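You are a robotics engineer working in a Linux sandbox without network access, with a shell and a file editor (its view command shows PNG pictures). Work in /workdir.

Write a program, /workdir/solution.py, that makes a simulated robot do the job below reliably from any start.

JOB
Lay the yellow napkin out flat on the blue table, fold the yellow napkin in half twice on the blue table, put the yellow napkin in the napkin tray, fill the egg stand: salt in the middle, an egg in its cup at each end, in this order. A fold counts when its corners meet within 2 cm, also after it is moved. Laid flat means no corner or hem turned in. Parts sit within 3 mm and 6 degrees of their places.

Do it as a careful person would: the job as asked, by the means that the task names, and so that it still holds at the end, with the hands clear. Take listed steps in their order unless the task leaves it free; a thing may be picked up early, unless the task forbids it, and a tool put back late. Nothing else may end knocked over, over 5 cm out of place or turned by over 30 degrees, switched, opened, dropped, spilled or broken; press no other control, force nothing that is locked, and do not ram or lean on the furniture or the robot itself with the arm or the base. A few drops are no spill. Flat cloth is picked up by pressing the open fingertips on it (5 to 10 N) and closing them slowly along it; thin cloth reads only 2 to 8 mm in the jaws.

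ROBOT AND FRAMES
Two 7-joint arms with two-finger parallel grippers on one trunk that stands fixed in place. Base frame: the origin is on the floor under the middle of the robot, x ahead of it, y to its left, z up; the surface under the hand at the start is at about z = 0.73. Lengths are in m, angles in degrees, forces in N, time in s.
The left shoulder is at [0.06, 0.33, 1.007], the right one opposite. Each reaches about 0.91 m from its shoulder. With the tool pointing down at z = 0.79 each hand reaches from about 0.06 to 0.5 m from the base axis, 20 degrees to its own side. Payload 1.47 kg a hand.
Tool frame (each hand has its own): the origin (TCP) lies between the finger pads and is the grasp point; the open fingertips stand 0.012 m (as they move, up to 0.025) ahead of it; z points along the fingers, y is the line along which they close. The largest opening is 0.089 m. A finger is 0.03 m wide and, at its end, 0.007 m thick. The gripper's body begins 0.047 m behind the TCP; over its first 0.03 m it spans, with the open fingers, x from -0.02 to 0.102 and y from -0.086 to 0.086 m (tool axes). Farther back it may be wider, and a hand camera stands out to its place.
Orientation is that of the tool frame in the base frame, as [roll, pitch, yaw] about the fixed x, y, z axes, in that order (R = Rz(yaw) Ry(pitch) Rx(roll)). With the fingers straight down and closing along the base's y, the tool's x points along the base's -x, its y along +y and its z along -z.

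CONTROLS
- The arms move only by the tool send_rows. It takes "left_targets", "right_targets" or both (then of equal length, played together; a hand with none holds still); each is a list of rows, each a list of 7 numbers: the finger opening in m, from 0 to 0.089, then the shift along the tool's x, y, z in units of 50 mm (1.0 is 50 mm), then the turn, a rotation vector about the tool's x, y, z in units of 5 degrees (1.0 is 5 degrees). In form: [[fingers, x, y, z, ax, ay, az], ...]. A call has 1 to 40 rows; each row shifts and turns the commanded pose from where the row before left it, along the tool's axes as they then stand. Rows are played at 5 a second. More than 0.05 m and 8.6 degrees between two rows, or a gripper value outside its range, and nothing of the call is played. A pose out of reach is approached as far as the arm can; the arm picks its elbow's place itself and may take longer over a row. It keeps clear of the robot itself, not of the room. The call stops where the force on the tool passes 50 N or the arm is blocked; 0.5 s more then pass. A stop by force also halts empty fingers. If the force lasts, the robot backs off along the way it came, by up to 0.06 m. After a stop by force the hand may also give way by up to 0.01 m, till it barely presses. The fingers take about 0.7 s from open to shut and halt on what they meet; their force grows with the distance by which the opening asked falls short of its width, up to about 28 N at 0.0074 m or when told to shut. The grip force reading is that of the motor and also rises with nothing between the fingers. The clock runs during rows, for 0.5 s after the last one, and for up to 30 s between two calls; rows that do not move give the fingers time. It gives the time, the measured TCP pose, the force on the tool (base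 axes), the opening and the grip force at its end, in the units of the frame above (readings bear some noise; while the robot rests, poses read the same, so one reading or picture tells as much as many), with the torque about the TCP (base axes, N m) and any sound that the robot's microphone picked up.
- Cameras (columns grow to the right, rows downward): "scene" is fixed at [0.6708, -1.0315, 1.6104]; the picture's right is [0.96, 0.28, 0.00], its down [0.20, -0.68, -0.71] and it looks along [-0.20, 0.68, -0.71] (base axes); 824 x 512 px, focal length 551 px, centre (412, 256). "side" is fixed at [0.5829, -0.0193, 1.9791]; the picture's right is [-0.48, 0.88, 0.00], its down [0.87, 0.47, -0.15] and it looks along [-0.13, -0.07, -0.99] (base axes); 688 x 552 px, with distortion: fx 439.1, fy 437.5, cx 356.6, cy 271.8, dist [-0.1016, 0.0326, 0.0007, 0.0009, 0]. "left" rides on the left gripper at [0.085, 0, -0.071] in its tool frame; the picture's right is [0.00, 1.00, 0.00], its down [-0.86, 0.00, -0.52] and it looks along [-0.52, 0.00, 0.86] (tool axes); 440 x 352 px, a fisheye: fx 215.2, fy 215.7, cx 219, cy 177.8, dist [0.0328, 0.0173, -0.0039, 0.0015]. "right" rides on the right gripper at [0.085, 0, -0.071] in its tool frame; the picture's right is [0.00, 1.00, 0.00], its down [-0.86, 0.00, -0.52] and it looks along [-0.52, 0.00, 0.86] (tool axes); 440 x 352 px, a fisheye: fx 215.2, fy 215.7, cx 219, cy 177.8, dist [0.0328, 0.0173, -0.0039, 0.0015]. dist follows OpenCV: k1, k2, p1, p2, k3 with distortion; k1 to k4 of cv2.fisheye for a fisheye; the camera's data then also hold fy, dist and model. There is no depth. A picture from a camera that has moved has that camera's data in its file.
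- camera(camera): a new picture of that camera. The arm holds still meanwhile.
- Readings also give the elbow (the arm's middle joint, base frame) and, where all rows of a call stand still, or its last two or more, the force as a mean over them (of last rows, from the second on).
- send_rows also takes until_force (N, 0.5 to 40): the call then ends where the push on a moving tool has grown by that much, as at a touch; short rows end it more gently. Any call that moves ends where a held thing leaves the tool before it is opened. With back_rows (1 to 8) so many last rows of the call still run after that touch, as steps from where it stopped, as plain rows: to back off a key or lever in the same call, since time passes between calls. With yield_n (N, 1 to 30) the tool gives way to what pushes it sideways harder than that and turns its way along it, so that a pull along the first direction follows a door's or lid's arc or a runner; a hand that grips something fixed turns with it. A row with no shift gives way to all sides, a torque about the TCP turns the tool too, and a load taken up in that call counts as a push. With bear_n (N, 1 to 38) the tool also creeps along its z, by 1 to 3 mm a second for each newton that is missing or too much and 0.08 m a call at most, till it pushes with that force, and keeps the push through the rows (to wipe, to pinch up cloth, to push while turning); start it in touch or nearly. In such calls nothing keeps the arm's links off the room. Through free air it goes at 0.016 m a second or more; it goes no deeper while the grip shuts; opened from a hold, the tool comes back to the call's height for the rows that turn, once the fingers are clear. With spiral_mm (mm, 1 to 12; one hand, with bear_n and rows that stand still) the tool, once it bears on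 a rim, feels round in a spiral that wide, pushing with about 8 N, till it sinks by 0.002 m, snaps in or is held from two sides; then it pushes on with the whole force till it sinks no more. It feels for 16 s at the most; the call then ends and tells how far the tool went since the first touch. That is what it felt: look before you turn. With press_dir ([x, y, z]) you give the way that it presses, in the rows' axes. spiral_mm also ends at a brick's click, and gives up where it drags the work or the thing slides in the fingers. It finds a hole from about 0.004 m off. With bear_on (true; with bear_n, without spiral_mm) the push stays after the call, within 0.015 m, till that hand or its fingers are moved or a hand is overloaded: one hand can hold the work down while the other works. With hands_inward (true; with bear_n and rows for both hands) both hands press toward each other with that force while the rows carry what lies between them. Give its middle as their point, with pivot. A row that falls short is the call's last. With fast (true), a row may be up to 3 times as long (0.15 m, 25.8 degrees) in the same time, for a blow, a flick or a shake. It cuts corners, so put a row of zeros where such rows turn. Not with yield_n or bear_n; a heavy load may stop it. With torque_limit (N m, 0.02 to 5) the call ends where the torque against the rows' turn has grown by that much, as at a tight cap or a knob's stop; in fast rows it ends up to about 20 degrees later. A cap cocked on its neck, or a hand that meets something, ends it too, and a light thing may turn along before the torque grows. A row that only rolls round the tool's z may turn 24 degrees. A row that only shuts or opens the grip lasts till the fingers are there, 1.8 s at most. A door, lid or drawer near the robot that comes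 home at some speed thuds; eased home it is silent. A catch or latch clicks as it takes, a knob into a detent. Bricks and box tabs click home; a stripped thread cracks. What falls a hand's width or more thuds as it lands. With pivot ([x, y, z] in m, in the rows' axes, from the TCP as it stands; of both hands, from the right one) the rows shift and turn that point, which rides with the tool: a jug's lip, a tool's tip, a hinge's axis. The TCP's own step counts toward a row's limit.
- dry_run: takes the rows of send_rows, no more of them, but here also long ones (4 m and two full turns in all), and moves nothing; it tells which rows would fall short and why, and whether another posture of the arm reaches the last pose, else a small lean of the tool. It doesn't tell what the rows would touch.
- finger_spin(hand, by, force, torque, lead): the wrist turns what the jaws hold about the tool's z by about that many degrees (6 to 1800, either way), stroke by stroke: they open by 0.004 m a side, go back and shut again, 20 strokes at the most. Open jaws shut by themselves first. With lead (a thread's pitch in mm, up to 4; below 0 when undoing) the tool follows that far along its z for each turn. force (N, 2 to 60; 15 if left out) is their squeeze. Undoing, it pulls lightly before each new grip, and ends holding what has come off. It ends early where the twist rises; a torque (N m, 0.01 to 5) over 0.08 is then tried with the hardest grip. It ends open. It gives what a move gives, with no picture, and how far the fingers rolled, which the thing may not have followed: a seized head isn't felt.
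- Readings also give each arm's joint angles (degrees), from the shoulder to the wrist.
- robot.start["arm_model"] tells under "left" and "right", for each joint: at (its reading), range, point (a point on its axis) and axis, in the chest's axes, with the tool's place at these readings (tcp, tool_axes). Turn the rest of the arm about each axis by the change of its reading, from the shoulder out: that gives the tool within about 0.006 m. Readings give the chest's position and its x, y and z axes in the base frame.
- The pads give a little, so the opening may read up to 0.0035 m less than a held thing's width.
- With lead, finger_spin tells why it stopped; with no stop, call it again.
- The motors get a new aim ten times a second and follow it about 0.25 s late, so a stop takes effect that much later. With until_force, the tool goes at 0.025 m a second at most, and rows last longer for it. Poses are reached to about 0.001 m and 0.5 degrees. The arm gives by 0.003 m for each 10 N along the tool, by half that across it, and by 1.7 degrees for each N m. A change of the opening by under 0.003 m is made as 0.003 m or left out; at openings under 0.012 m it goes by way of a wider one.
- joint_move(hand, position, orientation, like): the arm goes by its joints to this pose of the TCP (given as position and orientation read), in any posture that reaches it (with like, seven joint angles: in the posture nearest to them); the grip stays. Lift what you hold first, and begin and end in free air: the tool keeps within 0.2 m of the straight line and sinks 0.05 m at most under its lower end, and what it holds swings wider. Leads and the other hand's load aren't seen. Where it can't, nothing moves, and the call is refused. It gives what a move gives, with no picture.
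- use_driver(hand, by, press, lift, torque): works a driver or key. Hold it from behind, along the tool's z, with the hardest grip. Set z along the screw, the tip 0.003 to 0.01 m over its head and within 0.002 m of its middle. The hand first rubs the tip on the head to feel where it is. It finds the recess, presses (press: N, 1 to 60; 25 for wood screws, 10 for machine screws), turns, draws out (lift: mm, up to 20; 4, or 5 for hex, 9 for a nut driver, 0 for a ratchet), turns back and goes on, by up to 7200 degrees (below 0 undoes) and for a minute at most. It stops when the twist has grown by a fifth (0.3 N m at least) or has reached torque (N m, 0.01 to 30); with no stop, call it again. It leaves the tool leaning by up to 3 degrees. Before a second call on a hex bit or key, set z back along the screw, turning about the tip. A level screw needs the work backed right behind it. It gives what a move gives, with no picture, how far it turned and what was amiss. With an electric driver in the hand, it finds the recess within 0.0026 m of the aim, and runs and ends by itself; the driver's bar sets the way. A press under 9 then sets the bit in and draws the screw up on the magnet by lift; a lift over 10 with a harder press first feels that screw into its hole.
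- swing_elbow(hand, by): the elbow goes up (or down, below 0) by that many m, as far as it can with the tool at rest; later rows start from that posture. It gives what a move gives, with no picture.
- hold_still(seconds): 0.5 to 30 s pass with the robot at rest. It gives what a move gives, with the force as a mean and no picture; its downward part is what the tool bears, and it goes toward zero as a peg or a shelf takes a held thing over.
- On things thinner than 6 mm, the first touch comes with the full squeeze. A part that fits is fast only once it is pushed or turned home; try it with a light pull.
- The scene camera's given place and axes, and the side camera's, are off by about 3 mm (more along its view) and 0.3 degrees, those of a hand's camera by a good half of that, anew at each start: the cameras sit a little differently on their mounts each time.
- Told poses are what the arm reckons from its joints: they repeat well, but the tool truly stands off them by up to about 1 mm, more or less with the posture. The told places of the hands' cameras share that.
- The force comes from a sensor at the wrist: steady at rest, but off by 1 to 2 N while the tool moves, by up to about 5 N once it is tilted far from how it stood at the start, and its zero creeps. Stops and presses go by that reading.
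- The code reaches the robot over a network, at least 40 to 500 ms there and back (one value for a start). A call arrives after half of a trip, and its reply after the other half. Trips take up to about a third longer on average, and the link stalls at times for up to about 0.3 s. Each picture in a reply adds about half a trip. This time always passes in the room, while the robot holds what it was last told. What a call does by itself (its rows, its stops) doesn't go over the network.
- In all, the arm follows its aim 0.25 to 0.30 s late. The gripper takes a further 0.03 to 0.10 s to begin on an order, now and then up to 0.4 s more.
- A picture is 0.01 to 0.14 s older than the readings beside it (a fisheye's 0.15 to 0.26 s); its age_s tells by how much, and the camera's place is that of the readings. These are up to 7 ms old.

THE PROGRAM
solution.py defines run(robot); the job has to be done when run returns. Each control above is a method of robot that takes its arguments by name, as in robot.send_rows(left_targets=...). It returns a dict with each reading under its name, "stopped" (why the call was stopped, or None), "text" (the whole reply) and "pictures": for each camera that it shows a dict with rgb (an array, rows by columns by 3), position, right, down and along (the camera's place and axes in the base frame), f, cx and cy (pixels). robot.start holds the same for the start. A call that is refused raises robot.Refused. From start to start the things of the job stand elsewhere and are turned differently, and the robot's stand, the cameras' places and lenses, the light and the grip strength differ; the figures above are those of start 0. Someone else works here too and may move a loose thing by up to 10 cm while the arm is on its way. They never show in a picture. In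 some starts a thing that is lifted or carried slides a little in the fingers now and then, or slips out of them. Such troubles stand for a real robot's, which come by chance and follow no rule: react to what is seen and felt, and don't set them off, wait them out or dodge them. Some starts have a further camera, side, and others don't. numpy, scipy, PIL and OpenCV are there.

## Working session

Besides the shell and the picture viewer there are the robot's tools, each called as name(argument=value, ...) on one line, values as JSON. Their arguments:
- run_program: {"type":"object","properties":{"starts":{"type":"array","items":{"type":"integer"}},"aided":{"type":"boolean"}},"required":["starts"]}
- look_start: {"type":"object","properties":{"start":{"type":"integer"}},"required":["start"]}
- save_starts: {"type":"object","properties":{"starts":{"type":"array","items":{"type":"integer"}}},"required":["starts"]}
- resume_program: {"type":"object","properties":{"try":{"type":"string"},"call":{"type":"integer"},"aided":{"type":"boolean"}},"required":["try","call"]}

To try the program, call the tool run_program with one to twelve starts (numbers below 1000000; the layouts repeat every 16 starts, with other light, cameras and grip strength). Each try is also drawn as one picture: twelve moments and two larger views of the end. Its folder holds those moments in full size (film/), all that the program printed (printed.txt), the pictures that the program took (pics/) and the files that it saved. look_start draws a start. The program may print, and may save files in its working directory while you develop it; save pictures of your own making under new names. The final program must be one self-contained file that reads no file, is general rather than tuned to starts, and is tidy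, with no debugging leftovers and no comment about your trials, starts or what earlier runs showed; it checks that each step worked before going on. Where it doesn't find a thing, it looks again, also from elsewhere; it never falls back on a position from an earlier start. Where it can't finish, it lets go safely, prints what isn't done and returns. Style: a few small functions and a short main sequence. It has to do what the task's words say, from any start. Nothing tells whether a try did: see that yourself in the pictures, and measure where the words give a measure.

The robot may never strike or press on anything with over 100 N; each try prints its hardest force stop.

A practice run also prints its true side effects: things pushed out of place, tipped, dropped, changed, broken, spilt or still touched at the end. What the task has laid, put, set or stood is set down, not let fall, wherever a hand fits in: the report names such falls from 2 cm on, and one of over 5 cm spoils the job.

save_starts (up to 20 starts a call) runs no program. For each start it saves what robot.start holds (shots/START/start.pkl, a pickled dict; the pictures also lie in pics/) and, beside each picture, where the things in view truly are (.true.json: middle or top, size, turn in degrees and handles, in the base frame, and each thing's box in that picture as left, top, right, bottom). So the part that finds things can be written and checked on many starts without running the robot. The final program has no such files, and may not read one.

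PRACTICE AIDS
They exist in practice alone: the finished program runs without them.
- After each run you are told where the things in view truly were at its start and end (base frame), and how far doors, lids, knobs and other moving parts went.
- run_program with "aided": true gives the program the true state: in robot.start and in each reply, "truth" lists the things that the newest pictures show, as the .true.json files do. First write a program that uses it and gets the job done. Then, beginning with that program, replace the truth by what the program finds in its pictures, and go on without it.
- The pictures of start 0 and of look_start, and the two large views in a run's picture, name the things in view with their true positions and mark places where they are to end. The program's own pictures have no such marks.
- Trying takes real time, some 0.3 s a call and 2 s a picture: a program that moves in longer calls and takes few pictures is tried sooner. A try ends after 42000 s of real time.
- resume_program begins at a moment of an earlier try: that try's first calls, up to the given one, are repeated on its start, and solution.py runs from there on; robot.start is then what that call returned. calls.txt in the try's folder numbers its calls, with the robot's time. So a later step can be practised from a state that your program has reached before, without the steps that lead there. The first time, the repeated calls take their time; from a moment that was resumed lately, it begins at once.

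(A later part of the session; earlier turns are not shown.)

```bash
cd /workdir; cat src/d_things.py src/e_place.py
```

```text
# ---------------------------------------------------------------- finding the rigid things

BLOCKS = {'tray': (0.245, 0.245, 0.028), 'stand': (0.192, 0.068, 0.02), 'holder': (0.128, 0.056, 0.02)}
RADIUS = {'cup': 0.025, 'egg': 0.021, 'salt': 0.0155}
EGG_LENGTH = 0.056
WAIST = {'cup': 0.045, 'egg': 0.025, 'salt': 0.038}       # where the pads take a thing, over its foot
SEATS = {('holder', 'egg'): TABLE + 0.004, ('stand', 'salt'): TABLE + 0.008,
         ('stand', 'cup'): TABLE + 0.008, ('stand', 'egg'): TABLE + 0.033}


def box(centre, size, yaw):
    a, b = heading(yaw) * size[0] / 2, heading(yaw + 90) * size[1] / 2
    return np.asarray(centre[:2]) + np.array([a + b, b - a, -a - b, a - b])


def lathe(profile):
    """Points on a body of revolution with these (radius, height) rings."""
    return np.array([at(r * heading(a), z) for r, z in profile for a in range(0, 360, 10)])


EGG = lathe([(0.021 * np.sin(t) * (1 + 0.1 * np.cos(t)), EGG_LENGTH * (1 - np.cos(t)) / 2) for t in np.linspace(0, np.pi, 17)])
BODIES = {'cup': lathe([(0.017, 0), (0.021, 0.03), (0.025, 0.047)]),
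          'salt': lathe([(0.0155, 0), (0.0155, 0.044), (0.013, 0.057), (0.008, 0.061)]),
          'egg': EGG,
          **{kind: np.array([at(p, z) for p in box((0, 0), size, 0) for z in (0, size[2])]) for kind, size in BLOCKS.items()}}


def bulk(kind):
    """The height over its foot at which a thing's image is centred."""
    return 0.6 * BODIES[kind][:, 2].max()


class Thing:
    """A thing's kind and place. A lying egg's yaw is the way in which its pointed end lies."""

    def __init__(self, kind, xy, yaw=0.0, foot=TABLE, lying=False):
        self.kind, self.xy, self.yaw, self.foot, self.lying = kind, np.array(xy, float), yaw, foot, lying
        self.match = 0.0

    def axes(self):
        return turn(UP, self.yaw) @ turn((0, 1, 0), 92 if self.lying else 0)

    def waist(self):
        return at(self.xy, self.foot + (RADIUS[self.kind] if self.lying else WAIST.get(self.kind, 0)))

    def body(self):
        return (BODIES[self.kind] - UP * WAIST.get(self.kind, 0)) @ self.axes().T + self.waist()

    def gap(self, points):
        """Distance of points on the table from this thing."""
        if self.kind in BLOCKS:
            return gap(box(self.xy, BLOCKS[self.kind], self.yaw), points)
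        return np.linalg.norm(points - self.xy, axis=-1) - (EGG_LENGTH / 2 if self.lying else RADIUS[self.kind])


def gap(polygon, points):
    """Distance of points from a convex counterclockwise polygon; below 0 inside it."""
    edges = np.roll(polygon, -1, 0) - polygon
    offsets = np.asarray(points)[..., None, :] - polygon
    share = np.clip((offsets * edges).sum(-1) / (edges ** 2).sum(-1), 0, 1)
    distance = np.linalg.norm(offsets - share[..., None] * edges, axis=-1).min(-1)
    return np.where((cross(edges, offsets) > 0).all(-1), -distance, distance)


def ramp(value, low, high):
    return np.clip((value - low) / (high - low), 0, 1)


def likeness(view, kind):
    """How much each place in the view has this kind's colour, from 0 to 1."""
    red, yellow, light = view.red, view.yellow, view.light
    brown = ramp(red, 0.1, 0.35) * ramp(yellow - 1.35 * red, 0.25, 0.05)
    pale = ramp(light, -0.55, -0.25) * ramp(red, 0.38, 0.28) * ramp(yellow, 0.45, 0.33)

    def with_gloss(blue):
        shine = cv2.morphologyEx(light, cv2.MORPH_TOPHAT, disc(5))
        return np.maximum(blue, ramp(shine, 0.15, 0.35) * ramp(red, 0.3, 0.2) * cv2.dilate(blue, disc(7)))
    return {'tray': lambda: brown * ramp(light, -1.6, -1.1) * ramp(yellow - red, -0.15, 0),
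            'stand': lambda: brown * ramp(light, -0.1, -0.45),
            'egg': lambda: ramp(red, 0.2, 0.36) * ramp(yellow - red, 0.22, 0.1) * ramp(light, -0.65, -0.35),
            'holder': lambda: ramp(yellow, 0.04, 0.17) * ramp(light, -1.1, -0.8) * ramp(yellow - red, 0.25, 0.15),
            'salt': lambda: pale * ramp(red + yellow, 0.05, 0.2),
            'cup': lambda: with_gloss(ramp(-yellow, 0.03, 0.2) * ramp(light, -2.2, -1.7) * ramp(light, 0.1, -0.2))}[kind]()


def spot(view, colour, kind, allowed):
    """The place in the view at which a patch of this colour has the kind's size and shape."""
    shrink = lambda image: cv2.resize(image.astype(np.float32), None, fx=0.25, fy=0.25, interpolation=cv2.INTER_AREA)
    xy, colour, allowed = shrink(view.xy), shrink(colour), shrink(allowed) > 0.5
    half = int(max(BLOCKS.get(kind, [0.05])) * 0.71 / (4 * view.cell)) + 4
    offsets = 4 * view.cell * (np.moveaxis(np.indices((2 * half + 1,) * 2), 0, -1) - half)
    best = Thing(kind, xy[0, 0])
    for yaw in range(0, {'tray': 90, 'stand': 180, 'holder': 180}.get(kind, 1), 5):
        distance = Thing(kind, (0, 0), yaw).gap(offsets)
        inside, around = distance < 0, (distance > 0.006) & (distance < 0.016)
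        score = allowed * cv2.filter2D(colour, -1, inside / inside.sum() - 0.6 * around / around.sum(), borderType=cv2.BORDER_CONSTANT)
        if score.max() > best.match:
            best = Thing(kind, xy.reshape(-1, 2)[score.argmax()], yaw)
            best.match = score.max()
    return best


def refine(view, colour, thing):
    """Shifts and turns the thing till its silhouette lies on the colour's border; gives the contrast there."""
    def contrast(pose, depth):
        thing.xy, thing.yaw = pose[:2] / 1000, pose[2] * turning
        ring = resample(view.silhouette(thing.body()), 120)
        along = np.roll(ring, -1, 0) - np.roll(ring, 1, 0)
        outward = along[:, ::-1] * [1, -1] / np.linalg.norm(along, axis=1, keepdims=True)
        steps = outward * depth * np.array([0.3, 0.65, 1])[:, None, None]
        return np.mean(view.sample(colour, ring - steps) - view.sample(colour, ring + steps))
    turning = 5 if thing.lying else 0.7
    pose = np.r_[thing.xy * 1000, thing.yaw / turning]
    for depth in (0.009, 0.003):
        pose = optimize.minimize(lambda p: -contrast(p, depth), pose, method='Nelder-Mead', options=dict(
            initial_simplex=pose + 500 * depth * np.r_[np.zeros((1, 3)), np.eye(3)], xatol=0.1, fatol=1e-3)).x
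    return contrast(pose, 0.003)


def settle(view, colour, rough, others):
    """Fits a thing closely, telling whether it sits in a hole, stands on the table or lies there."""
    def standing_on(foot):
        return rough.xy + (view.lens[:2] - rough.xy) * (foot + bulk(kind) - view.z) / (view.lens[2] - view.z)
    kind = rough.kind
    seats = [(hole, SEATS[block.kind, kind]) for block in others if (block.kind, kind) in SEATS for hole in holes(block)]
    choices = [Thing(kind, standing_on(foot), foot=foot) for hole, foot in seats if np.linalg.norm(standing_on(foot) - hole) < 0.02]
    if not choices:
        choices = [Thing(kind, standing_on(TABLE), rough.yaw)]
        choices += [Thing(kind, standing_on(TABLE - 0.012), yaw, lying=True) for yaw in range(0, 360, 60) if kind == 'egg']
    best = max(choices, key=lambda choice: refine(view, colour, choice) * (1 if choice.lying else 1.1))
    best.match = rough.match
    return best


def holes(block):
    return [block.xy + offset * heading(block.yaw % 180) for offset in {'holder': (-0.037, 0.037), 'stand': (0, -0.064, 0.064)}[block.kind]]


def find(view, kinds, allowed, known=()):
    """Finds these kinds one after the other, each in what the earlier ones leave unexplained."""
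    found = list(known)
    napkin = morph(napkin_mask(view), cv2.MORPH_DILATE, 3)
    for kind in kinds:
        colour = likeness(view, kind) * ~napkin
        rest = colour.copy()
        for other in found:
            if (other.kind, kind) not in SEATS and not (kind == 'egg' and other.kind == 'cup' and other.foot > TABLE):
                rest[view.covered(view.silhouette(other.body()), 0.003)] = 0
        thing = spot(view, rest, kind, allowed)
        if thing.match > 0.3:
            found.append(settle(view, rest if kind == 'salt' else colour, thing, found))
    return found[len(known):]


def table_edges(pic):
    """The x of the table's front edge and the y of its left edge."""
    view = Overhead(pic, (0.5, 0.1), np.array([0.35, 0.5]), cell=0.002)
    blue = morph((np.abs(view.red + view.yellow) < 0.16) & (view.light > -0.8), cv2.MORPH_OPEN, 7)
    labels, count = ndimage.label(blue)
    if count == 0:
        raise Failed('the blue table is not in view')
    table = labels == np.bincount(labels[blue]).argmax()
    front = np.percentile(table.argmax(0)[table.any(0)], 40)
    left = np.percentile((table.shape[1] - 1 - table[:, ::-1].argmax(1))[table.any(1)], 80)
    return view.origin + view.cell * np.array([front, left])


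# ---------------------------------------------------------------- the table and what stands on it

SMALL = ['stand', 'holder', 'egg', 'egg', 'cup', 'cup', 'salt']
DEPTH = {'cup': 0.009, 'egg': 0.018, 'salt': 0.014}       # of a thing's waist ahead of the TCP
SQUEEZE = {'cup': 0.006, 'egg': 0.004, 'salt': 0.006}
CLEAR = 0.875                                             # TCP height that passes over everything


def eye(xy, height, yaw):
    """The pose from which a hand's camera sees a place clear of its own fingers."""
    return at(xy + heading(yaw) * (0.085 - 0.27 * height), TABLE + height - 0.071), down(yaw), OPEN


class Table:
    """The table's front and left edges, and the rigid things on it."""

    def __init__(self, arms):
        arms.travel({h: ((0.33, 0.27 * SIDE[h], 1.08), down(0), OPEN) for h in HANDS})
        self.front, self.left = table_edges(arms.picture('left'))
        self.things = []
        self.survey(arms, {'left': SMALL, 'right': ['tray']})

    def spot(self, from_front, from_left):
        return np.array([self.front + from_front, self.left - from_left])

    def all(self, kind):
        return [t for t in self.things if t.kind == kind]

    def one(self, kind):
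        return self.all(kind)[0]

    def on_top(self, xy):
        return (xy[..., 0] > self.front - 0.005) & (xy[..., 0] < self.front + 0.55) & (np.abs(self.left - 0.51 - xy[..., 1]) < 0.5)

    def survey(self, arms, wanted):
        """Finds the kinds wanted of each hand's camera, from further places if need be."""
        middles = {'left': self.spot(0.18, 0.23), 'right': self.spot(0.23, 0.76)}
        for shift, yaw in (((0, 0), 0), ((0.02, 0), 90), ((-0.04, 0.08), 45)):
            arms.travel({h: eye(middles[h] + np.multiply(shift, (1, -SIDE[h])), 0.4, yaw * SIDE[h]) for h in wanted})
            for hand, kinds in wanted.items():
                view = Overhead(arms.picture(hand), middles[hand], 0.3)
                self.things = [t for t in self.things if t.kind not in kinds]
                self.things += find(view, kinds, self.on_top(view.xy), self.things)
            wanted = {h: kinds for h, kinds in wanted.items() if any(len(self.all(k)) < kinds.count(k) for k in kinds)}
            if not wanted:
                return
        raise Failed('not everything was found on the table')

    def room(self, points, skip=None):
        """Free room around these points."""
        return np.min([t.gap(points) for t in self.things if t is not skip], 0)


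class Patch:
    """A square of table for the napkin, with its own axes: away from the robot, and to the left."""

    def __init__(self, centre, yaw):
        self.centre, self.yaw = np.asarray(centre), yaw
        self.away, self.left = heading(yaw), heading(yaw + 90)
        self.corners = box(centre, (CLOTH, CLOTH), yaw)

    def point(self, away, left):
        return self.centre + away * self.away + left * self.left


def choose_patch(table):
    """The best place for the open napkin between the things that have to stay."""
    centres = table.spot(0, 0) + np.mgrid[0.175:0.28:0.01, -0.58:-0.36:0.005].reshape(2, -1).T
    fixed = np.concatenate([resample(box(t.xy, BLOCKS[t.kind], t.yaw), 40) for t in table.things if t.kind in BLOCKS])
    loose = np.array([t.xy for t in table.things if t.kind not in BLOCKS])
    choices = []
    for yaw in range(-16, 17, 4):
        outside = lambda points: np.abs((points - centres[:, None]) @ np.c_[heading(yaw), heading(yaw + 90)]).max(-1) - CLOTH / 2
        depth = box((0, 0), (CLOTH, CLOTH), yaw)[:, 0].max()
        room, edge = outside(fixed).min(1), centres[:, 0] - depth - table.front
        merit = (np.minimum(room, 0.02) + 0.2 * np.minimum(room, 0.05) + np.minimum(edge, 0.02) - 0.0002 * abs(yaw)
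                 - 0.002 * (outside(loose) < 0.06).sum(1) - 0.15 * np.maximum(0, centres[:, 0] + depth - 0.68))
        choices.append((merit.max(), Patch(centres[merit.argmax()], yaw)))
    return max(choices, key=lambda choice: choice[0])[1]


def grasp_yaw(table, thing, skip):
    """The yaw at which the left hand's open fingers have the most room around a thing."""
    def room(yaw):
        reach = RADIUS[thing.kind] + 0.016
        fingers = np.array([thing.xy + heading(yaw + 90) * a + heading(yaw) * b for a in (-reach, reach) for b in (-0.015, 0, 0.015)])
        others = [t.gap(fingers).min() for t in table.things if t is not skip and t.kind in RADIUS and t.gap(thing.xy) > 0]
        body = box(thing.xy - heading(yaw) * 0.03, (0.15, 0.17), yaw)
        return min(0.02, *others, table.left + 0.01 - body[:, 1].max()) - 0.00002 * abs(yaw - 90)
    return max([thing.yaw % 180, thing.yaw % 180 + 180] if thing.lying else range(0, 181, 10), key=room)


def look_again(arms, table, thing, reach=0.12):
    """Updates a thing's place from the left camera as it stands; gives how far off it was, or infinity."""
    view = Overhead(arms.picture('left'), thing.xy, reach + (0.12 if thing.kind in BLOCKS else 0.07), thing.foot + bulk(thing.kind))
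    others = [t for t in table.things if t is not thing]
    found = find(view, [thing.kind], table.on_top(view.xy) & (np.linalg.norm(view.xy - thing.xy, axis=-1) < reach + 0.03), others)
    note_things(arms, view, found)
    if not found:
        return np.inf
    moved = np.linalg.norm(found[0].xy - thing.xy)
    vars(thing).update(vars(found[0]))
    return moved


def calibrate(arms, table):
    """Finds how the left camera sits on its mount: its error turns with the hand, the stand does not."""
    stand, seen = table.one('stand'), []
    for yaw in (90, 270):
        arms.travel({'left': (at(stand.xy + heading(yaw) * 0.022, CLEAR), down(yaw), OPEN)})
        if look_again(arms, table, stand) == np.inf:
            return
        seen.append(stand.xy)
    if np.linalg.norm(seen[0] - seen[1]) < 0.012:
        arms.lens_offset['left'] += down(90).T @ at(seen[1] - seen[0], 0) / 2
        stand.xy = (seen[0] + seen[1]) / 2
    log('lens', arms.lens_offset['left'] * 1000)


class Hold:
    """A thing in the left hand, and the hand's pose in that thing's own axes."""

    def __init__(self, arms, thing):
        self.arms, self.thing = arms, thing
        self.offset = thing.axes().T @ (arms.position('left') - thing.waist())
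        self.axes = thing.axes().T @ arms.axes('left')

    def pose(self, goal):
        return goal.waist() + goal.axes() @ self.offset, goal.axes() @ self.axes

    def firm(self):
        return self.arms.state['left_grasp_force'] > 2.5 and abs(self.arms.width('left') - 2 * RADIUS[self.thing.kind]) < 0.005


def rise(arms):
    return {'left': (at(arms.position('left'), max(CLEAR, arms.position('left')[2])),)}


def release(arms, thing):
    arms.move({'left': (None, None, 2 * RADIUS[thing.kind] + 0.015)}, {'rows': 1},
              {'left': (arms.position('left') + UP * 0.03,), 'step': 0.015}, rise(arms))


def pick(arms, table, thing, to_right=False):
    """Looks closely and takes a thing; None if that fails. An egg that is to be righted is taken leaning over its point."""
    def pose():
        leaning = to_right and thing.lying
        yaw = (thing.yaw + 180) % 360 if leaning else grasp_yaw(table, thing, thing)
        axes = reaching('left', thing.waist() + UP * 0.02, yaw) @ turn((0, 1, 0), -30 * leaning)
        return thing.waist() + axes @ (0.007 * leaning, 0, -DEPTH[thing.kind]), axes, yaw
    for attempt in range(3):
        p, _, yaw = pose()
        above = reaching('left', at(p, CLEAR), yaw)
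        arms.travel(rise(arms), {'left': (at(p, CLEAR), above, OPEN)})
        moved = look_again(arms, table, thing)
        if moved < 0.02:
            arms.move({'left': (at(thing.xy, max(0.81, thing.body()[:, 2].max() + 0.025)),)}, {'rows': 1})
            moved = look_again(arms, table, thing, 0.05)
        if moved < 0.008 or moved == np.inf:
            break
    if moved > 0.008:
        return None
    size, (p, axes, yaw) = 2 * RADIUS[thing.kind], pose()
    if not thing.lying:
        thing.yaw = yaw
    if not (arms.move({'left': (at(p, arms.position('left')[2]), axes, size + 0.022)})
            or arms.move({'left': (p,)}, {'rows': 1}, step=0.005, until_force=6)):
        arms.move({'left': (None, None, size - SQUEEZE[thing.kind])})
        hold = Hold(arms, thing)
        arms.move({'left': (p + UP * 0.008,)}, {'rows': 1})
        log('picked', thing.kind, arms.width('left'), arms.state['left_grasp_force'], arms.position('left') - p)
        if hold.firm():
            return hold
    release(arms, thing)


def put(arms, hold, goal):
    """Lowers what is held till it touches, feels for its hole if it stops short, and lets go."""
    p, axes = hold.pose(goal)
    arms.move(rise(arms), {'left': (at(p, CLEAR), axes)}, {'left': (p + UP * 0.022,), 'step': 0.03})
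    if hold.firm():
        why = arms.move({'left': (p - UP * 0.012,)}, step=0.003, until_force=3)
        log('put', goal.kind, why, arms.position('left') - p, arms.state['left_force'], arms.width('left'))
        if goal.kind != 'egg' and goal.foot > TABLE and arms.position('left')[2] - p[2] > 0.006:
            arms.move({'rows': 2, 'left': ()}, bear_n=5, spiral_mm=6)
            log('spiral', arms.position('left') - p, arms.state['text'])
        vars(hold.thing).update(vars(goal))
    placed = hold.firm()
    release(arms, goal)
    return placed


def free_spot(table, thing, merit):
    """The place within the left hand's reach that has room for a thing, and of those the most merit."""
    grid = np.mgrid[table.front + 0.04:0.68:0.01, table.left - 0.5:table.left - 0.06:0.01].reshape(2, -1).T
    return grid[np.argmax(merit(grid, table.room(grid, thing)))]


def clear_patch(arms, table, patch):
    """Sets aside what stands in the napkin's way: standing eggs in their holder, the rest on free table."""
    for attempt in range(10):
        thing = next((t for t in table.things if t.kind in RADIUS and t.foot == TABLE and gap(patch.corners, t.xy) < 0.06), None)
        if thing is None:
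            return
        hold = pick(arms, table, thing)
        if hold:
            if thing.kind == 'egg' and not thing.lying:
                hole = max(holes(table.one('holder')), key=lambda xy: min(t.gap(xy) for t in table.all('egg') if t is not thing))
                goal = Thing('egg', hole, foot=SEATS['holder', 'egg'])
            else:
                goal = Thing(thing.kind, free_spot(table, thing, lambda xy, room: np.minimum(np.minimum(
                    room, gap(patch.corners, xy) - 0.03), 0.06) - 0.01 * xy[:, 0]), thing.yaw, lying=thing.lying)
            if not goal.lying:
                goal.yaw = grasp_yaw(table, goal, thing)
            put(arms, hold, goal)
        table.survey(arms, {'left': SMALL})
    raise Failed('the table is not clear for the napkin')


def regrasp(arms, table, hold):
    """Lays a lying egg on free table, its point away from the robot, and takes it so that it can be righted."""
    egg = hold.thing
    spot = free_spot(table, egg, lambda xy, room: np.minimum(np.min([room, *(table.room(xy + (0.11, y), egg) for y in (-0.06, 0, 0.06))], 0), 0.07)
                     - 0.1 * np.linalg.norm(xy - (0.45, 0.05), axis=1))
    if put(arms, hold, Thing('egg', spot, 0, lying=True)):
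        return pick(arms, table, egg, to_right=True)


def seat(arms, table, kind, index):
    """Brings a thing of this kind to a hole of the stand and looks at how it sits; gives its distance from there."""
    stand, foot = table.one('stand'), SEATS['stand', kind]
    loose = [t for t in table.all(kind) if t.foot != foot or np.linalg.norm(t.xy - holes(stand)[index]) < 0.02]
    thing = min(loose, key=lambda t: np.linalg.norm(t.xy - holes(stand)[index]) + t.lying)
    hold = pick(arms, table, thing)
    if hold and thing.lying:
        hold = regrasp(arms, table, hold)
    if hold is None:
        return np.inf
    arms.move(rise(arms), {'left': (at(holes(stand)[index] - (0.045, 0), CLEAR), down(180))}, {'rows': 2})
    look_again(arms, table, stand)
    hole = holes(stand)[index]
    if not put(arms, hold, Thing(kind, hole, stand.yaw % 180 - 90 * thing.lying, foot)):
        return np.inf
    arms.travel({'left': (at(hole + (0, 0.04), CLEAR), down(90), OPEN)})
    return look_again(arms, table, thing, 0.03) if thing.foot == foot else np.inf


def fill_stand(arms, table):
    arms.travel({'right': aside('right', (0, table.left - 0.4))})
    calibrate(arms, table)
    for kind, index in (('salt', 0), ('cup', 1), ('cup', 2), ('egg', 1), ('egg', 2)):
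        for attempt in range(4):
            off = seat(arms, table, kind, index)
            log('SEAT', kind, index, off, seated(arms))
            if off < 0.004:
                break
            table.survey(arms, {'left': [kind] * SMALL.count(kind)})
        else:
            raise Failed(f'the {kind} is not in its place in the egg stand')
```

```bash
cd /workdir; cat src/f_napkin.py src/g_cloth.py src/y_debug.py src/z_main.py dev/z_napkin.py; ls dev runs | head -100
```

```text
# ---------------------------------------------------------------- reading the napkin

STRIPE = 0.025
STRIPE_MARGINS = (0.017, 0.042)         # between the outer stripes and their hems


def normal(v):
    return np.array([-v[1], v[0]])


def meeting(p, u, q, v):
    """Where the line through p along u meets the line through q along v."""
    return p + u * cross(q - p, v) / cross(u, v)


def straight_run(points):
    """For how many points an outline runs on without a kink."""
    for i in range(22, len(points) - 10):
        behind, ahead = unit(points[i] - points[max(4, i - 45)]), unit(points[i + 10] - points[i])
        if behind @ ahead < np.cos(np.radians(24)) or behind @ unit(points[22] - points[4]) < np.cos(np.radians(32)):
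            bends = [unit(points[j] - points[j - 10]) @ unit(points[j + 10] - points[j]) for j in range(i, min(i + 10, len(points) - 10))]
            return i + int(np.argmin(bends))
    return len(points) - 10


class Outline:
    """The napkin as seen from above: its rim, counterclockwise, and those of its own corners that lie open."""

    def __init__(self, view, mask):
        self.view, self.rim = view, trace(view, mask)
        self.middle = view.xy[mask].mean(0)
        self.spread = cv2.contourArea(self.rim.astype(np.float32)) / CLOTH ** 2
        self.white = (view.yellow < 0.66 * np.percentile(view.yellow[mask], 70)).astype(np.float32)
        back, ahead = np.roll(self.rim, 12, 0) - self.rim, np.roll(self.rim, -12, 0) - self.rim
        angle = np.degrees(np.arctan2(cross(ahead, back), (ahead * back).sum(1))) % 360
        self.tips = np.flatnonzero((angle == ndimage.minimum_filter1d(angle, 25, mode='wrap')) & (angle < 135))
        self.corners = [i for i in self.tips if self.corner_match(i) > 0.58]

    def walk(self, i, way):
        return self.rim[(i + way * np.arange(360)) % len(self.rim)]

    def corner_match(self, i):
        """A corner of the cloth is square, with a stripe at its margin along one of its hems."""
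        ahead, back = self.walk(i, 1), self.walk(i, -1)
        flanks = unit(ahead[40] - ahead[8]), unit(back[40] - back[8])
        if abs(flanks[0] @ flanks[1]) > 0.32:
            return 0.0
        apex = meeting(ahead[8], flanks[0], back[8], flanks[1])
        inner = np.r_[np.linspace(0.002, 0.006, 3), STRIPE - np.linspace(0.002, 0.006, 3)]
        outer = np.r_[-np.linspace(0.002, 0.006, 3), STRIPE + np.linspace(0.002, 0.006, 3)]

        def whiteness(along, across, offsets):
            grid = np.stack(np.meshgrid(np.arange(0.008, 0.06, 0.003), offsets), -1)
            return self.view.sample(self.white, apex + grid @ np.array([along, across])).mean()
        return max(whiteness(a, b, margin + error + inner) - whiteness(a, b, margin + error + outer)
                   for a, b in itertools.permutations(flanks) for margin in STRIPE_MARGINS for error in (-0.002, 0, 0.002))

    def hems(self):
        """The runs of hem that start at open corners, the longest first, each with its sense of turning."""
        runs = [(self.walk(i, way), way) for i in self.corners for way in (1, -1)]
        return sorted(((points[:straight_run(points)], way) for points, way in runs), key=lambda run: -len(run[0]))

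    def quadrangle(self):
        """The corners of the four lines that fit the rim best, counterclockwise."""
        rough = cv2.boxPoints(cv2.minAreaRect(self.rim.astype(np.float32)))
        rough = rough[::1 if cross(rough[1] - rough[0], rough[2] - rough[1]) > 0 else -1]
        lines = []
        for a, b in zip(rough, np.roll(rough, -1, 0)):
            share = (self.rim - a) @ (b - a) / ((b - a) @ (b - a))
            side = self.rim[(np.abs(share - 0.5) < 0.36) & (cross(unit(b - a), self.rim - self.middle) < 0)]
            lines.append(cv2.fitLine(side.astype(np.float32), cv2.DIST_L1, 0, 1e-4, 1e-3).reshape(2, 2))
        return np.array([meeting(p, u, q, v) for (u, p), (v, q) in zip(np.roll(lines, 1, 0), lines)], float)

    def sides(self):
        corners = self.quadrangle()
        return np.linalg.norm(np.roll(corners, -1, 0) - corners, axis=1)

    def is_flat(self):
        if len(self.corners) < 4 or self.spread < 0.9:
            return False
        blunt = max(np.linalg.norm(self.rim - corner, axis=1).min() for corner in self.quadrangle())
        return blunt < 0.009 and self.sides().min() > CLOTH - 0.016


def aside(hand, xy):
    return at((0.38, xy[1] + SIDE[hand] * 0.3), 1.06), down(270 * SIDE[hand]), OPEN


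def view_napkin(arms, table, xy):
    """Looks from above, and again from elsewhere while the napkin is not wholly in view."""
    others = [table.spot(0.2, 0.5), table.spot(0.2, 0.25), table.spot(0.2, 0.75)]
    for attempt in range(5):
        xy = np.clip(xy, table.spot(0.1, 0.8), table.spot(0.26, 0.25))
        arms.travel({'right': eye(xy, 0.42, -270), 'left': aside('left', (0, min(xy[1], table.left - 0.4)))})
        view = Overhead(arms.picture('right'), xy, 0.32)
        mask = napkin_mask(view) & (view.xy[..., 0] > table.front - 0.03)
        if mask.sum() < 3000:
            xy = others[attempt % 3]
            continue
        outline = Outline(view, mask)
        note(arms, outline)
        if np.abs(outline.rim[:, 1] - xy[1]).max() < 0.22 or np.abs(outline.middle[1] - xy[1]) < 0.03:
            return outline
        xy = outline.middle
    raise Failed('the napkin is not in view')


# ---------------------------------------------------------------- handling cloth

INSET = 0.015           # from a corner to the middle of the fingers
HELD = 0.0011           # the jaws read more than this with cloth between them
TUNE = dict(bite=0.02, margin=0.005, press=6)


class Grip:
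    """A pinch across the cloth's edge: one finger starts just outside it, the other stands a bite inside."""

    def __init__(self, hand, edge, inward, yaw, bite=None, margin=None):
        bite, margin = bite or TUNE['bite'], margin or TUNE['margin']
        self.hand, self.inward, self.yaw, self.opening, self.bite = hand, inward, yaw, bite + margin, bite
        self.start, self.xy = edge + inward * (bite - margin) / 2, edge + inward * bite

    def room(self, table):
        fingers = resample(box(self.start, (self.opening + 0.02, 0.03), bearing(self.inward)), 16)
        return min(table.room(fingers).min(), fingers[:, 0].min() + 0.006 - table.front)

    def slope(self):
        """How far the reach tips one fingertip over the other, as a sine."""
        return abs(tips_at(self.hand, self.xy, 0, self.yaw)[1][2, 1])


def tips_at(hand, xy, height, yaw):
    """The pose that puts the fingertips so high over this place on the table."""
    axes = reaching(hand, at(xy, TABLE + height + TIPS), yaw)
    return at(xy, TABLE + height + 0.015 * abs(axes[2, 0])) - TIPS * axes[:, 2], axes


def over(grips, height):
    return {g.hand: (*tips_at(g.hand, g.start, height, g.yaw), g.opening) for g in grips}


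def slant_of(left, right):
    return (bearing(left - right) + 90) % 360 - 180


def two_grips(arms, table, edges, inwards, **bite):
    """Grips for both hands at two places on the edge, cameras turned away from each other; None if there are none."""
    choices = []
    for order in (1, -1):
        slant, grips = slant_of(*edges[::order]), []
        for hand, edge, inward in zip(HANDS, edges[::order], inwards[::order]):
            yaw = slant + 270 * SIDE[hand]
            if abs(yaw) > 310 and np.linalg.norm(edges[0] - edges[1]) > 0.24:
                yaw -= 180 * SIDE[hand]
            grips.append(Grip(hand, edge, inward, yaw + (bearing(inward) - yaw) % 180 - 90, **bite))
        if abs(slant) < 115 and all(abs(g.yaw) < 338 and g.room(table) > 0 and g.slope() < 0.25 for g in grips):
            choices.append((max(g.slope() for g in grips) + 0.002 * abs(slant), grips))
    return next((grips for _, grips in sorted(choices, key=lambda c: c[0]) if arms.can(over(grips, 0.12), over(grips, 0))), None)


def holding(arms, hands):
    return [h for h in hands if arms.width(h) > HELD]


def pinch(arms, grips):
    """Gathers the cloth against the inner fingers and lifts it a little; lets go again unless every hand holds."""
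    hands = [g.hand for g in grips]
    if arms.travel(over(grips, 0.12)) or arms.move(over(grips, 0.02), {**over(grips, 0.002), 'step': 0.009}):
        let_go(arms, hands)
        return False
    arms.move({'rows': 3}, {'rows': 4, **{g.hand: (tips_at(g.hand, g.xy, 0.002, g.yaw)[0], None, 0.0) for g in grips}}, bear_n=TUNE['press'])
    widths = [arms.width(h) for h in hands]
    peek(arms, hands, 'shut')
    arms.move({g.hand: tips_at(g.hand, g.xy + 0.012 * g.inward, 0.025, g.yaw) for g in grips}, step=0.012)
    log('pinch', TUNE, [(g.hand[0], np.round(g.xy, 3).tolist(), round(g.yaw), round(float(g.slope()), 2)) for g in grips], widths, [arms.width(h) for h in hands])
    peek(arms, hands, 'lift')
    if holding(arms, hands) == hands:
        return True
    arms.move({g.hand: tips_at(g.hand, g.xy, 0.005, g.yaw) for g in grips}, step=0.015)
    let_go(arms, hands)
    return False


def let_go(arms, hands):
    arms.move({'rows': 2, **{h: (None, None, 0.035) for h in hands}}, {'step': 0.02, **{h: (arms.position(h) + UP * 0.04,) for h in hands}},
              {h: (at(arms.position(h), max(CLEAR, arms.position(h)[2] + 0.04)),) for h in hands})


def trail(arms, patch, hand, hang):
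    """Hangs the napkin from one hand and trails it onto the table, away from the robot."""
    yaw = SIDE[hand] * min((90, 270), key=lambda y: abs(y - abs(np.degrees(pack(hand, UP, arms.axes(hand), 0)[6]))))
    lifted = at((arms.position(hand)[:2] + patch.centre) / 2, max(1.0, arms.position(hand)[2]))
    arms.move({hand: (lifted, reaching(hand, lifted, yaw))} if lifted[2] > arms.position(hand)[2] else {},
              {hand: tips_at(hand, patch.point(-0.16, 0), hang + 0.01, yaw)}, {'rows': 2})
    log('hung', arms.width(hand), napkin(arms, True))
    arms.move({hand: tips_at(hand, patch.point(0.13, 0), hang - 0.27, yaw)},
              {hand: tips_at(hand, patch.point(0.21, 0), 0.012, yaw)}, step=0.035)
    let_go(arms, [hand])


def shake_out(arms, table, patch, outline, attempt):
    """Takes an open corner, else the tip that stands out farthest, and trails the napkin from it."""
    def merit(i):
        return np.linalg.norm(outline.rim[i] - outline.middle) + 0.1 * (i in outline.corners) - 0.1 * outline.rim[i][0]
    choices = []
    for i in sorted({*outline.tips, *range(0, len(outline.rim), 40)}, key=lambda i: -merit(i) - 0.03 * (i in outline.tips)):
        tip, inward = outline.rim[i], unit(outline.walk(i, 1)[25] + outline.walk(i, -1)[25] - 2 * outline.rim[i] + 0.02 * unit(outline.middle - outline.rim[i]))
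        hand = min(HANDS, key=lambda h: np.linalg.norm(from_shoulder(h, at(tip, TABLE))))
        grip = Grip(hand, tip, inward, wrist_yaw(hand, bearing(inward) + 90), 0.034, 0.008)
        if grip.room(table) > 0 and grip.slope() < 0.25 and all(np.linalg.norm(grip.xy - g.xy) > 0.05 for g, _ in choices):
            choices.append((grip, 0.43 if i in outline.corners else 0.39))
    if not choices:
        raise Failed('there is no room to take hold of the napkin')
    grip, hang = choices[attempt % len(choices)]
    other = HANDS[grip.hand == 'left']
    arms.travel({other: aside(other, patch.centre)})
    if not pinch(arms, [grip]):
        return False
    trail(arms, patch, grip.hand, hang)
    return True


def spread(arms, patch, grips, run, corner_side):
    """Lifts the napkin by a run of its hem, draws that taut and lays the napkin down, moving away from the robot."""
    if not pinch(arms, grips):
        return False
    left, right = (g.xy for g in grips)
    span, slant = np.linalg.norm(left - right), slant_of(left, right)
    turned = {g.hand: SIDE[g.hand] * min((90, 270), key=lambda y: abs(SIDE[g.hand] * y + slant - g.yaw)) for g in grips}

    def line(middle, height, yaw, length):
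        return {h: tips_at(h, middle + SIDE[h] * heading(yaw + 90) * length / 2, height, yaw + turned[h]) for h in HANDS}
    whole = run > CLOTH - 0.04
    hang = np.hypot(CLOTH, CLOTH - run) - grips[0].bite
    far, offset = (CLOTH / 2 - grips[0].bite, 0) if whole else (CLOTH / 2 + 0.01, corner_side * max(0, 0.11 - span / 2))
    start, middle = patch.point(far - hang - 0.015, offset), (left + right) / 2 + 0.04 * grips[0].inward
    arms.move(line(middle, 0.15, slant, span - 0.004), *(
        line(middle + k * (start - middle), min(hang + 0.01, 0.15 + 0.4 * k), slant + k * (patch.yaw - slant), span - 0.004)
        for k in (0.3, 0.55, 0.8, 1)), step=0.04)
    if len(holding(arms, HANDS)) == 2:
        arms.move(line(start, hang + 0.01, patch.yaw, min(span + 0.05, CLOTH)), step=0.005, until_force=2)
        log('stretched', span, np.linalg.norm(arms.position('left') - arms.position('right')), arms.state['left_force'], napkin(arms, True))
        span = np.linalg.norm(arms.position('left') - arms.position('right')) - 0.006
    if len(holding(arms, HANDS)) == 2:
        arms.move(line(start, hang, patch.yaw, span), line(patch.point(far - 0.03, offset), 0.025, patch.yaw, span),
                  {**line(patch.point(far, offset), 0.005, patch.yaw, span), 'step': 0.015}, step=0.035)
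        peek(arms, HANDS, 'laid')
    elif holding(arms, HANDS):
        hand, = holding(arms, HANDS)
        other = HANDS[hand == 'left']
        arms.move({other: (arms.position(other) + [0, 0.05 * SIDE[other], 0.05], None, OPEN)}, {other: aside(other, patch.centre)})
        trail(arms, patch, hand, 0.4)
        return True
    let_go(arms, HANDS)
    return True


def spread_by_hem(arms, table, patch, outline):
    """Spreads the napkin by the longest run of hem that both hands can take; None if there is none."""
    inset = round(INSET * 1000)
    for points, way in outline.hems():
        for run in range(len(points), max(105, len(points) - 90), -25):
            hem = points[:run]
            inwards = [way * normal(unit(b - a)) for a, b in ((hem[5], hem[50]), (hem[-55], hem[-8]))]
            grips = two_grips(arms, table, [hem[inset], hem[-inset]], inwards)
            if grips:
                corner = min(grips, key=lambda g: np.linalg.norm(g.xy - hem[0]))
                log('HEM', run, len(points))
                return spread(arms, patch, grips, min(CLOTH, run / 1000), SIDE[corner.hand])
    return None


def lay_out(arms, table, patch):
    misses = 0
    for attempt in range(8):
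        outline = view_napkin(arms, table, patch.centre)
        if outline.is_flat():
            return outline
        retune()
        done = spread_by_hem(arms, table, patch, outline) if misses < 2 else None
        if done is None:
            log('TRAIL')
            done = shake_out(arms, table, patch, outline, misses)
        misses = 0 if done else misses + 1
    outline = view_napkin(arms, table, patch.centre)
    if outline.is_flat():
        return outline
    raise Failed('the napkin is not laid flat')


def side_facing(outline, way):
    """The napkin's corners, counterclockwise, beginning with the side that faces this way."""
    corners = outline.quadrangle()
    return np.roll(corners, -np.argmax((corners + np.roll(corners, -1, 0)) @ way), 0)


def fold(arms, table, outline, ways):
    """Lays one side of the napkin onto the opposite one: the first of these sides that both hands can take."""
    for way in ways:
        a, b, c, d = side_facing(outline, way)
        ends = [a + INSET * unit(b - a), b - INSET * unit(b - a)]
        grips = two_grips(arms, table, ends, [normal(unit(b - a))] * 2)
        if grips:
            break
    else:
        raise Failed('there is no room to fold the napkin')
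    if not pinch(arms, grips):
        return None
    goals = [d + INSET * unit(c - d), c - INSET * unit(c - d)]
    goals = {g.hand: min(goals, key=lambda p: np.linalg.norm(p - g.xy)) - g.bite * normal(unit(b - a)) for g in grips}
    rise = 0.36 * np.linalg.norm(d - a)
    arms.move(*({g.hand: tips_at(g.hand, g.xy + (goals[g.hand] - g.xy) * (1 - np.cos(t)) / 2, 0.008 + rise * np.sin(t), g.yaw)
                 for g in grips} for t in np.linspace(0.5, np.pi, 9)), step=0.03)
    peek(arms, HANDS, 'fold')
    let_go(arms, HANDS)
    return way


def stow(arms, table, outline, way):
    """Draws the folded napkin by its side into the tray."""
    tray = table.one('tray')
    a, b, c, d = side_facing(outline, way)
    inward = normal(unit(b - a))
    grip = Grip('right', (a + b) / 2, inward, wrist_yaw('right', bearing(inward) + 90), 0.03, 0.006)
    arms.travel({'left': aside('left', outline.middle)})
    if not pinch(arms, [grip]):
        return False
    ahead = max((heading(tray.yaw + 90 * k) for k in range(4)), key=lambda v: v @ (unit(tray.xy - outline.middle) - inward))
    yaw = grip.yaw + np.degrees(np.arctan2(cross(-inward, ahead), -inward @ ahead))
    end = tray.xy + ahead * (CLOTH / 4 - grip.bite)
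    arms.move({'right': tips_at('right', grip.xy, 0.06, grip.yaw)}, {'right': tips_at('right', tray.xy - 0.14 * ahead, 0.07, yaw)},
              {'right': tips_at('right', end - 0.02 * ahead, 0.05, yaw)}, {'right': tips_at('right', end, 0.014, yaw), 'step': 0.015}, step=0.025)
    peek(arms, ['right'], 'tray')
    let_go(arms, ['right'])
    return True

# ---- debugging
ARMS = []
NOTES = [0]
RNG = []


def log(*items):
    def short(v):
        if isinstance(v, (float, np.floating)):
            return f'{v:.3f}'
        if isinstance(v, np.ndarray):
            return str(np.round(v, 4).tolist())
        if isinstance(v, dict) and 'own_corners' in v:
            return f"own={v['own_corners']} top={v['top_z']} open={v['lies_open']}"
        return v.split('; the commanded')[0][:200] if isinstance(v, str) else str(v)
    with open('log.txt', 'a') as f:
        f.write(f"{ARMS[0].state['time']:6.1f} " + ' '.join(short(v) for v in items) + '\n')


def napkin(arms, fresh=False):
    if fresh:
        arms.state.update(arms.robot.camera(camera='scene'))
    t = arms.state.get('truth') or []
    found = [o for o in (t['things'] if isinstance(t, dict) else t) if o['name'] == 'yellow napkin']
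    return found[0] if found else None


def retune():
    if not RNG:
        RNG.append(np.random.default_rng(int(abs(ARMS[0].robot.start['left_position'][0]) * 1e4)))
    TUNE['bite'], TUNE['margin'] = [(0.016, 0.005), (0.022, 0.005), (0.03, 0.005), (0.026, -0.006), (0.034, -0.006)][RNG[0].integers(5)]


def peek(arms, hands, tag):
    NOTES[0] += 1
    crops = [arms.picture(h)['rgb'][140:290, 145:295, ::-1] for h in hands]
    im = cv2.resize(np.hstack(crops + [np.zeros_like(crops[0])] * (2 - len(crops))), None, fx=2, fy=2, interpolation=cv2.INTER_CUBIC)
    cv2.putText(im, f"{arms.state['time']:.0f} {tag} {TUNE['bite']} {TUNE['margin']} {[round(arms.width(h) * 1000, 1) for h in hands]}", (5, 290), 0, .8, (0, 255, 0), 2)
    cv2.imwrite(f'peek_{NOTES[0]:02d}_{tag}.png', im)


def note(arms, o):
    pic = dict(arms.state['pictures']['right'], hue=arms.hue['right'])
    view = Overhead(pic, o.view.xy.mean((0, 1)), 0.26)
    im = np.ascontiguousarray(cv2.remap(pic['rgb'], view.uv, None, cv2.INTER_CUBIC)[::-1, ::-1, ::-1])
    px = lambda p: tuple(int(round(x)) for x in (np.array(im.shape[1::-1]) - 1 - (np.asarray(p[:2]) - view.origin)[::-1] / view.cell))
    for h, _ in o.hems():
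        cv2.polylines(im, [np.array([px(p) for p in h])], False, (0, 0, 255), 1)
    for i in o.corners:
        cv2.putText(im, f'{o.corner_match(i):.2f}', px(o.rim[i]), 0, .7, (255, 255, 255), 2)
    n = napkin(arms)
    for p in n['own_corners'] if n else []:
        cv2.drawMarker(im, px(p), (0, 255, 0), 0, 12, 2)
    cv2.putText(im, f"t={arms.state['time']:.0f} a={o.spread:.2f}", (5, 510), 0, 1, (0, 0, 0), 2)
    NOTES[0] += 1
    cv2.imwrite(f'nap_{NOTES[0]:02d}.png', im)
    log('view', NOTES[0], o.spread, len(o.corners), np.round(o.sides(), 3), n)


def note_things(arms, view, found):
    pic = [p for p in arms.state['pictures'].values()][-1]
    im = np.ascontiguousarray(cv2.remap(pic['rgb'], view.uv, None, cv2.INTER_CUBIC)[..., ::-1])
    names = {'cup': 'egg cup', 'egg': 'boiled egg', 'salt': 'salt shaker', 'holder': 'pulp egg holder', 'stand': 'egg stand', 'tray': 'tray'}
    NOTES[0] += 1
    for t in found:
        cv2.polylines(im, [np.round((view.silhouette(t.body()) - view.origin) / view.cell * 8).astype(np.int32)[:, ::-1]], True, (0, 0, 255), 1, cv2.LINE_AA, 3)
        T = arms.state.get('truth') or []
        T = [o.get('centre', o.get('top')) for o in (T['things'] if isinstance(T, dict) else T) if o['name'] == names[t.kind]]
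        error = min((t.xy - c[:2] for c in T), key=np.linalg.norm) * 1000 if T else None
        log('seen', NOTES[0], t.kind, t.xy, t.foot, 'lying' if t.lying else '', round(t.yaw), t.match, 'err', None if error is None else np.round(error, 1))
    cv2.imwrite(f'thing_{NOTES[0]:02d}.png', im[::-1, ::-1])


def seated(arms):
    T = arms.state.get('truth') or []
    T = T['things'] if isinstance(T, dict) else T
    stand = [o['centre'] for o in T if o['name'] == 'egg stand']
    if not stand:
        return 'no stand in truth'
    rel = lambda o: np.round((np.array(o['centre']) - stand[0]) * 1000).astype(int).tolist()[:2]
    return ' '.join(f"{o['name'].split()[-1]}{rel(o)}z{o['foot_top_z'][0]}t{o['tilt']}".replace(' ', '') for o in T
                    if o['name'] in ('egg cup', 'boiled egg', 'salt shaker') and abs(rel(o)[0]) < 40)


def run(robot):
    arms = Arms(robot)
    ARMS.append(arms)
    try:
        table = Table(arms)
        patch = choose_patch(table)
        clear_patch(arms, table, patch)
        fill_stand(arms, table)
    except Exception:
        import traceback
        log(*traceback.format_exc().split('\n')[-6:])


def run(robot):
    arms = Arms(robot)
    ARMS.append(arms)
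    try:
        table = Table(arms)
        patch = choose_patch(table)
        log('patch', patch.centre, patch.yaw, [round(float(t.gap(resample(patch.corners)).min()), 3) for t in table.things if t.kind in BLOCKS])
        clear_patch(arms, table, patch)
        outline = lay_out(arms, table, patch)
        for ways in ([-patch.left, patch.left], [-patch.away, patch.away]):
            for attempt in range(2):
                retune()
                way = fold(arms, table, outline, ways)
                outline = view_napkin(arms, table, patch.centre)
                if way is not None:
                    break
        stow(arms, table, outline, -patch.left)
        view_napkin(arms, table, table.one('tray').xy)
    except Exception:
        import traceback
        log(*traceback.format_exc().split('\n')[-6:])
dev:
fake.py
naps.py
render.py
synth.py
t_c2.py
t_corner.py
t_fake.py
t_nap.py
t_stand.py
t_things.py
util.py
z_napkin.py

runs:
002_start0
003_start0
003_start2
003_start3
003_start5
003_start8
003_start9
004_start0
004_start1
004_start10
004_start12
004_start14
004_start15
004_start2
004_start4
004_start6
004_start7
005_start0
005_start1
005_start10
005_start12
005_start3
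005_start4
006_start0
007_start0
007_start1
007_start10
007_start12
007_start2
007_start3
007_start4
007_start5
007_start6
007_start7
007_start8
007_start9
008_start0
008_start1
008_start12
008_start13
008_start17
008_start2
008_start21
008_start3
008_start4
008_start5
008_start6
008_start9
```

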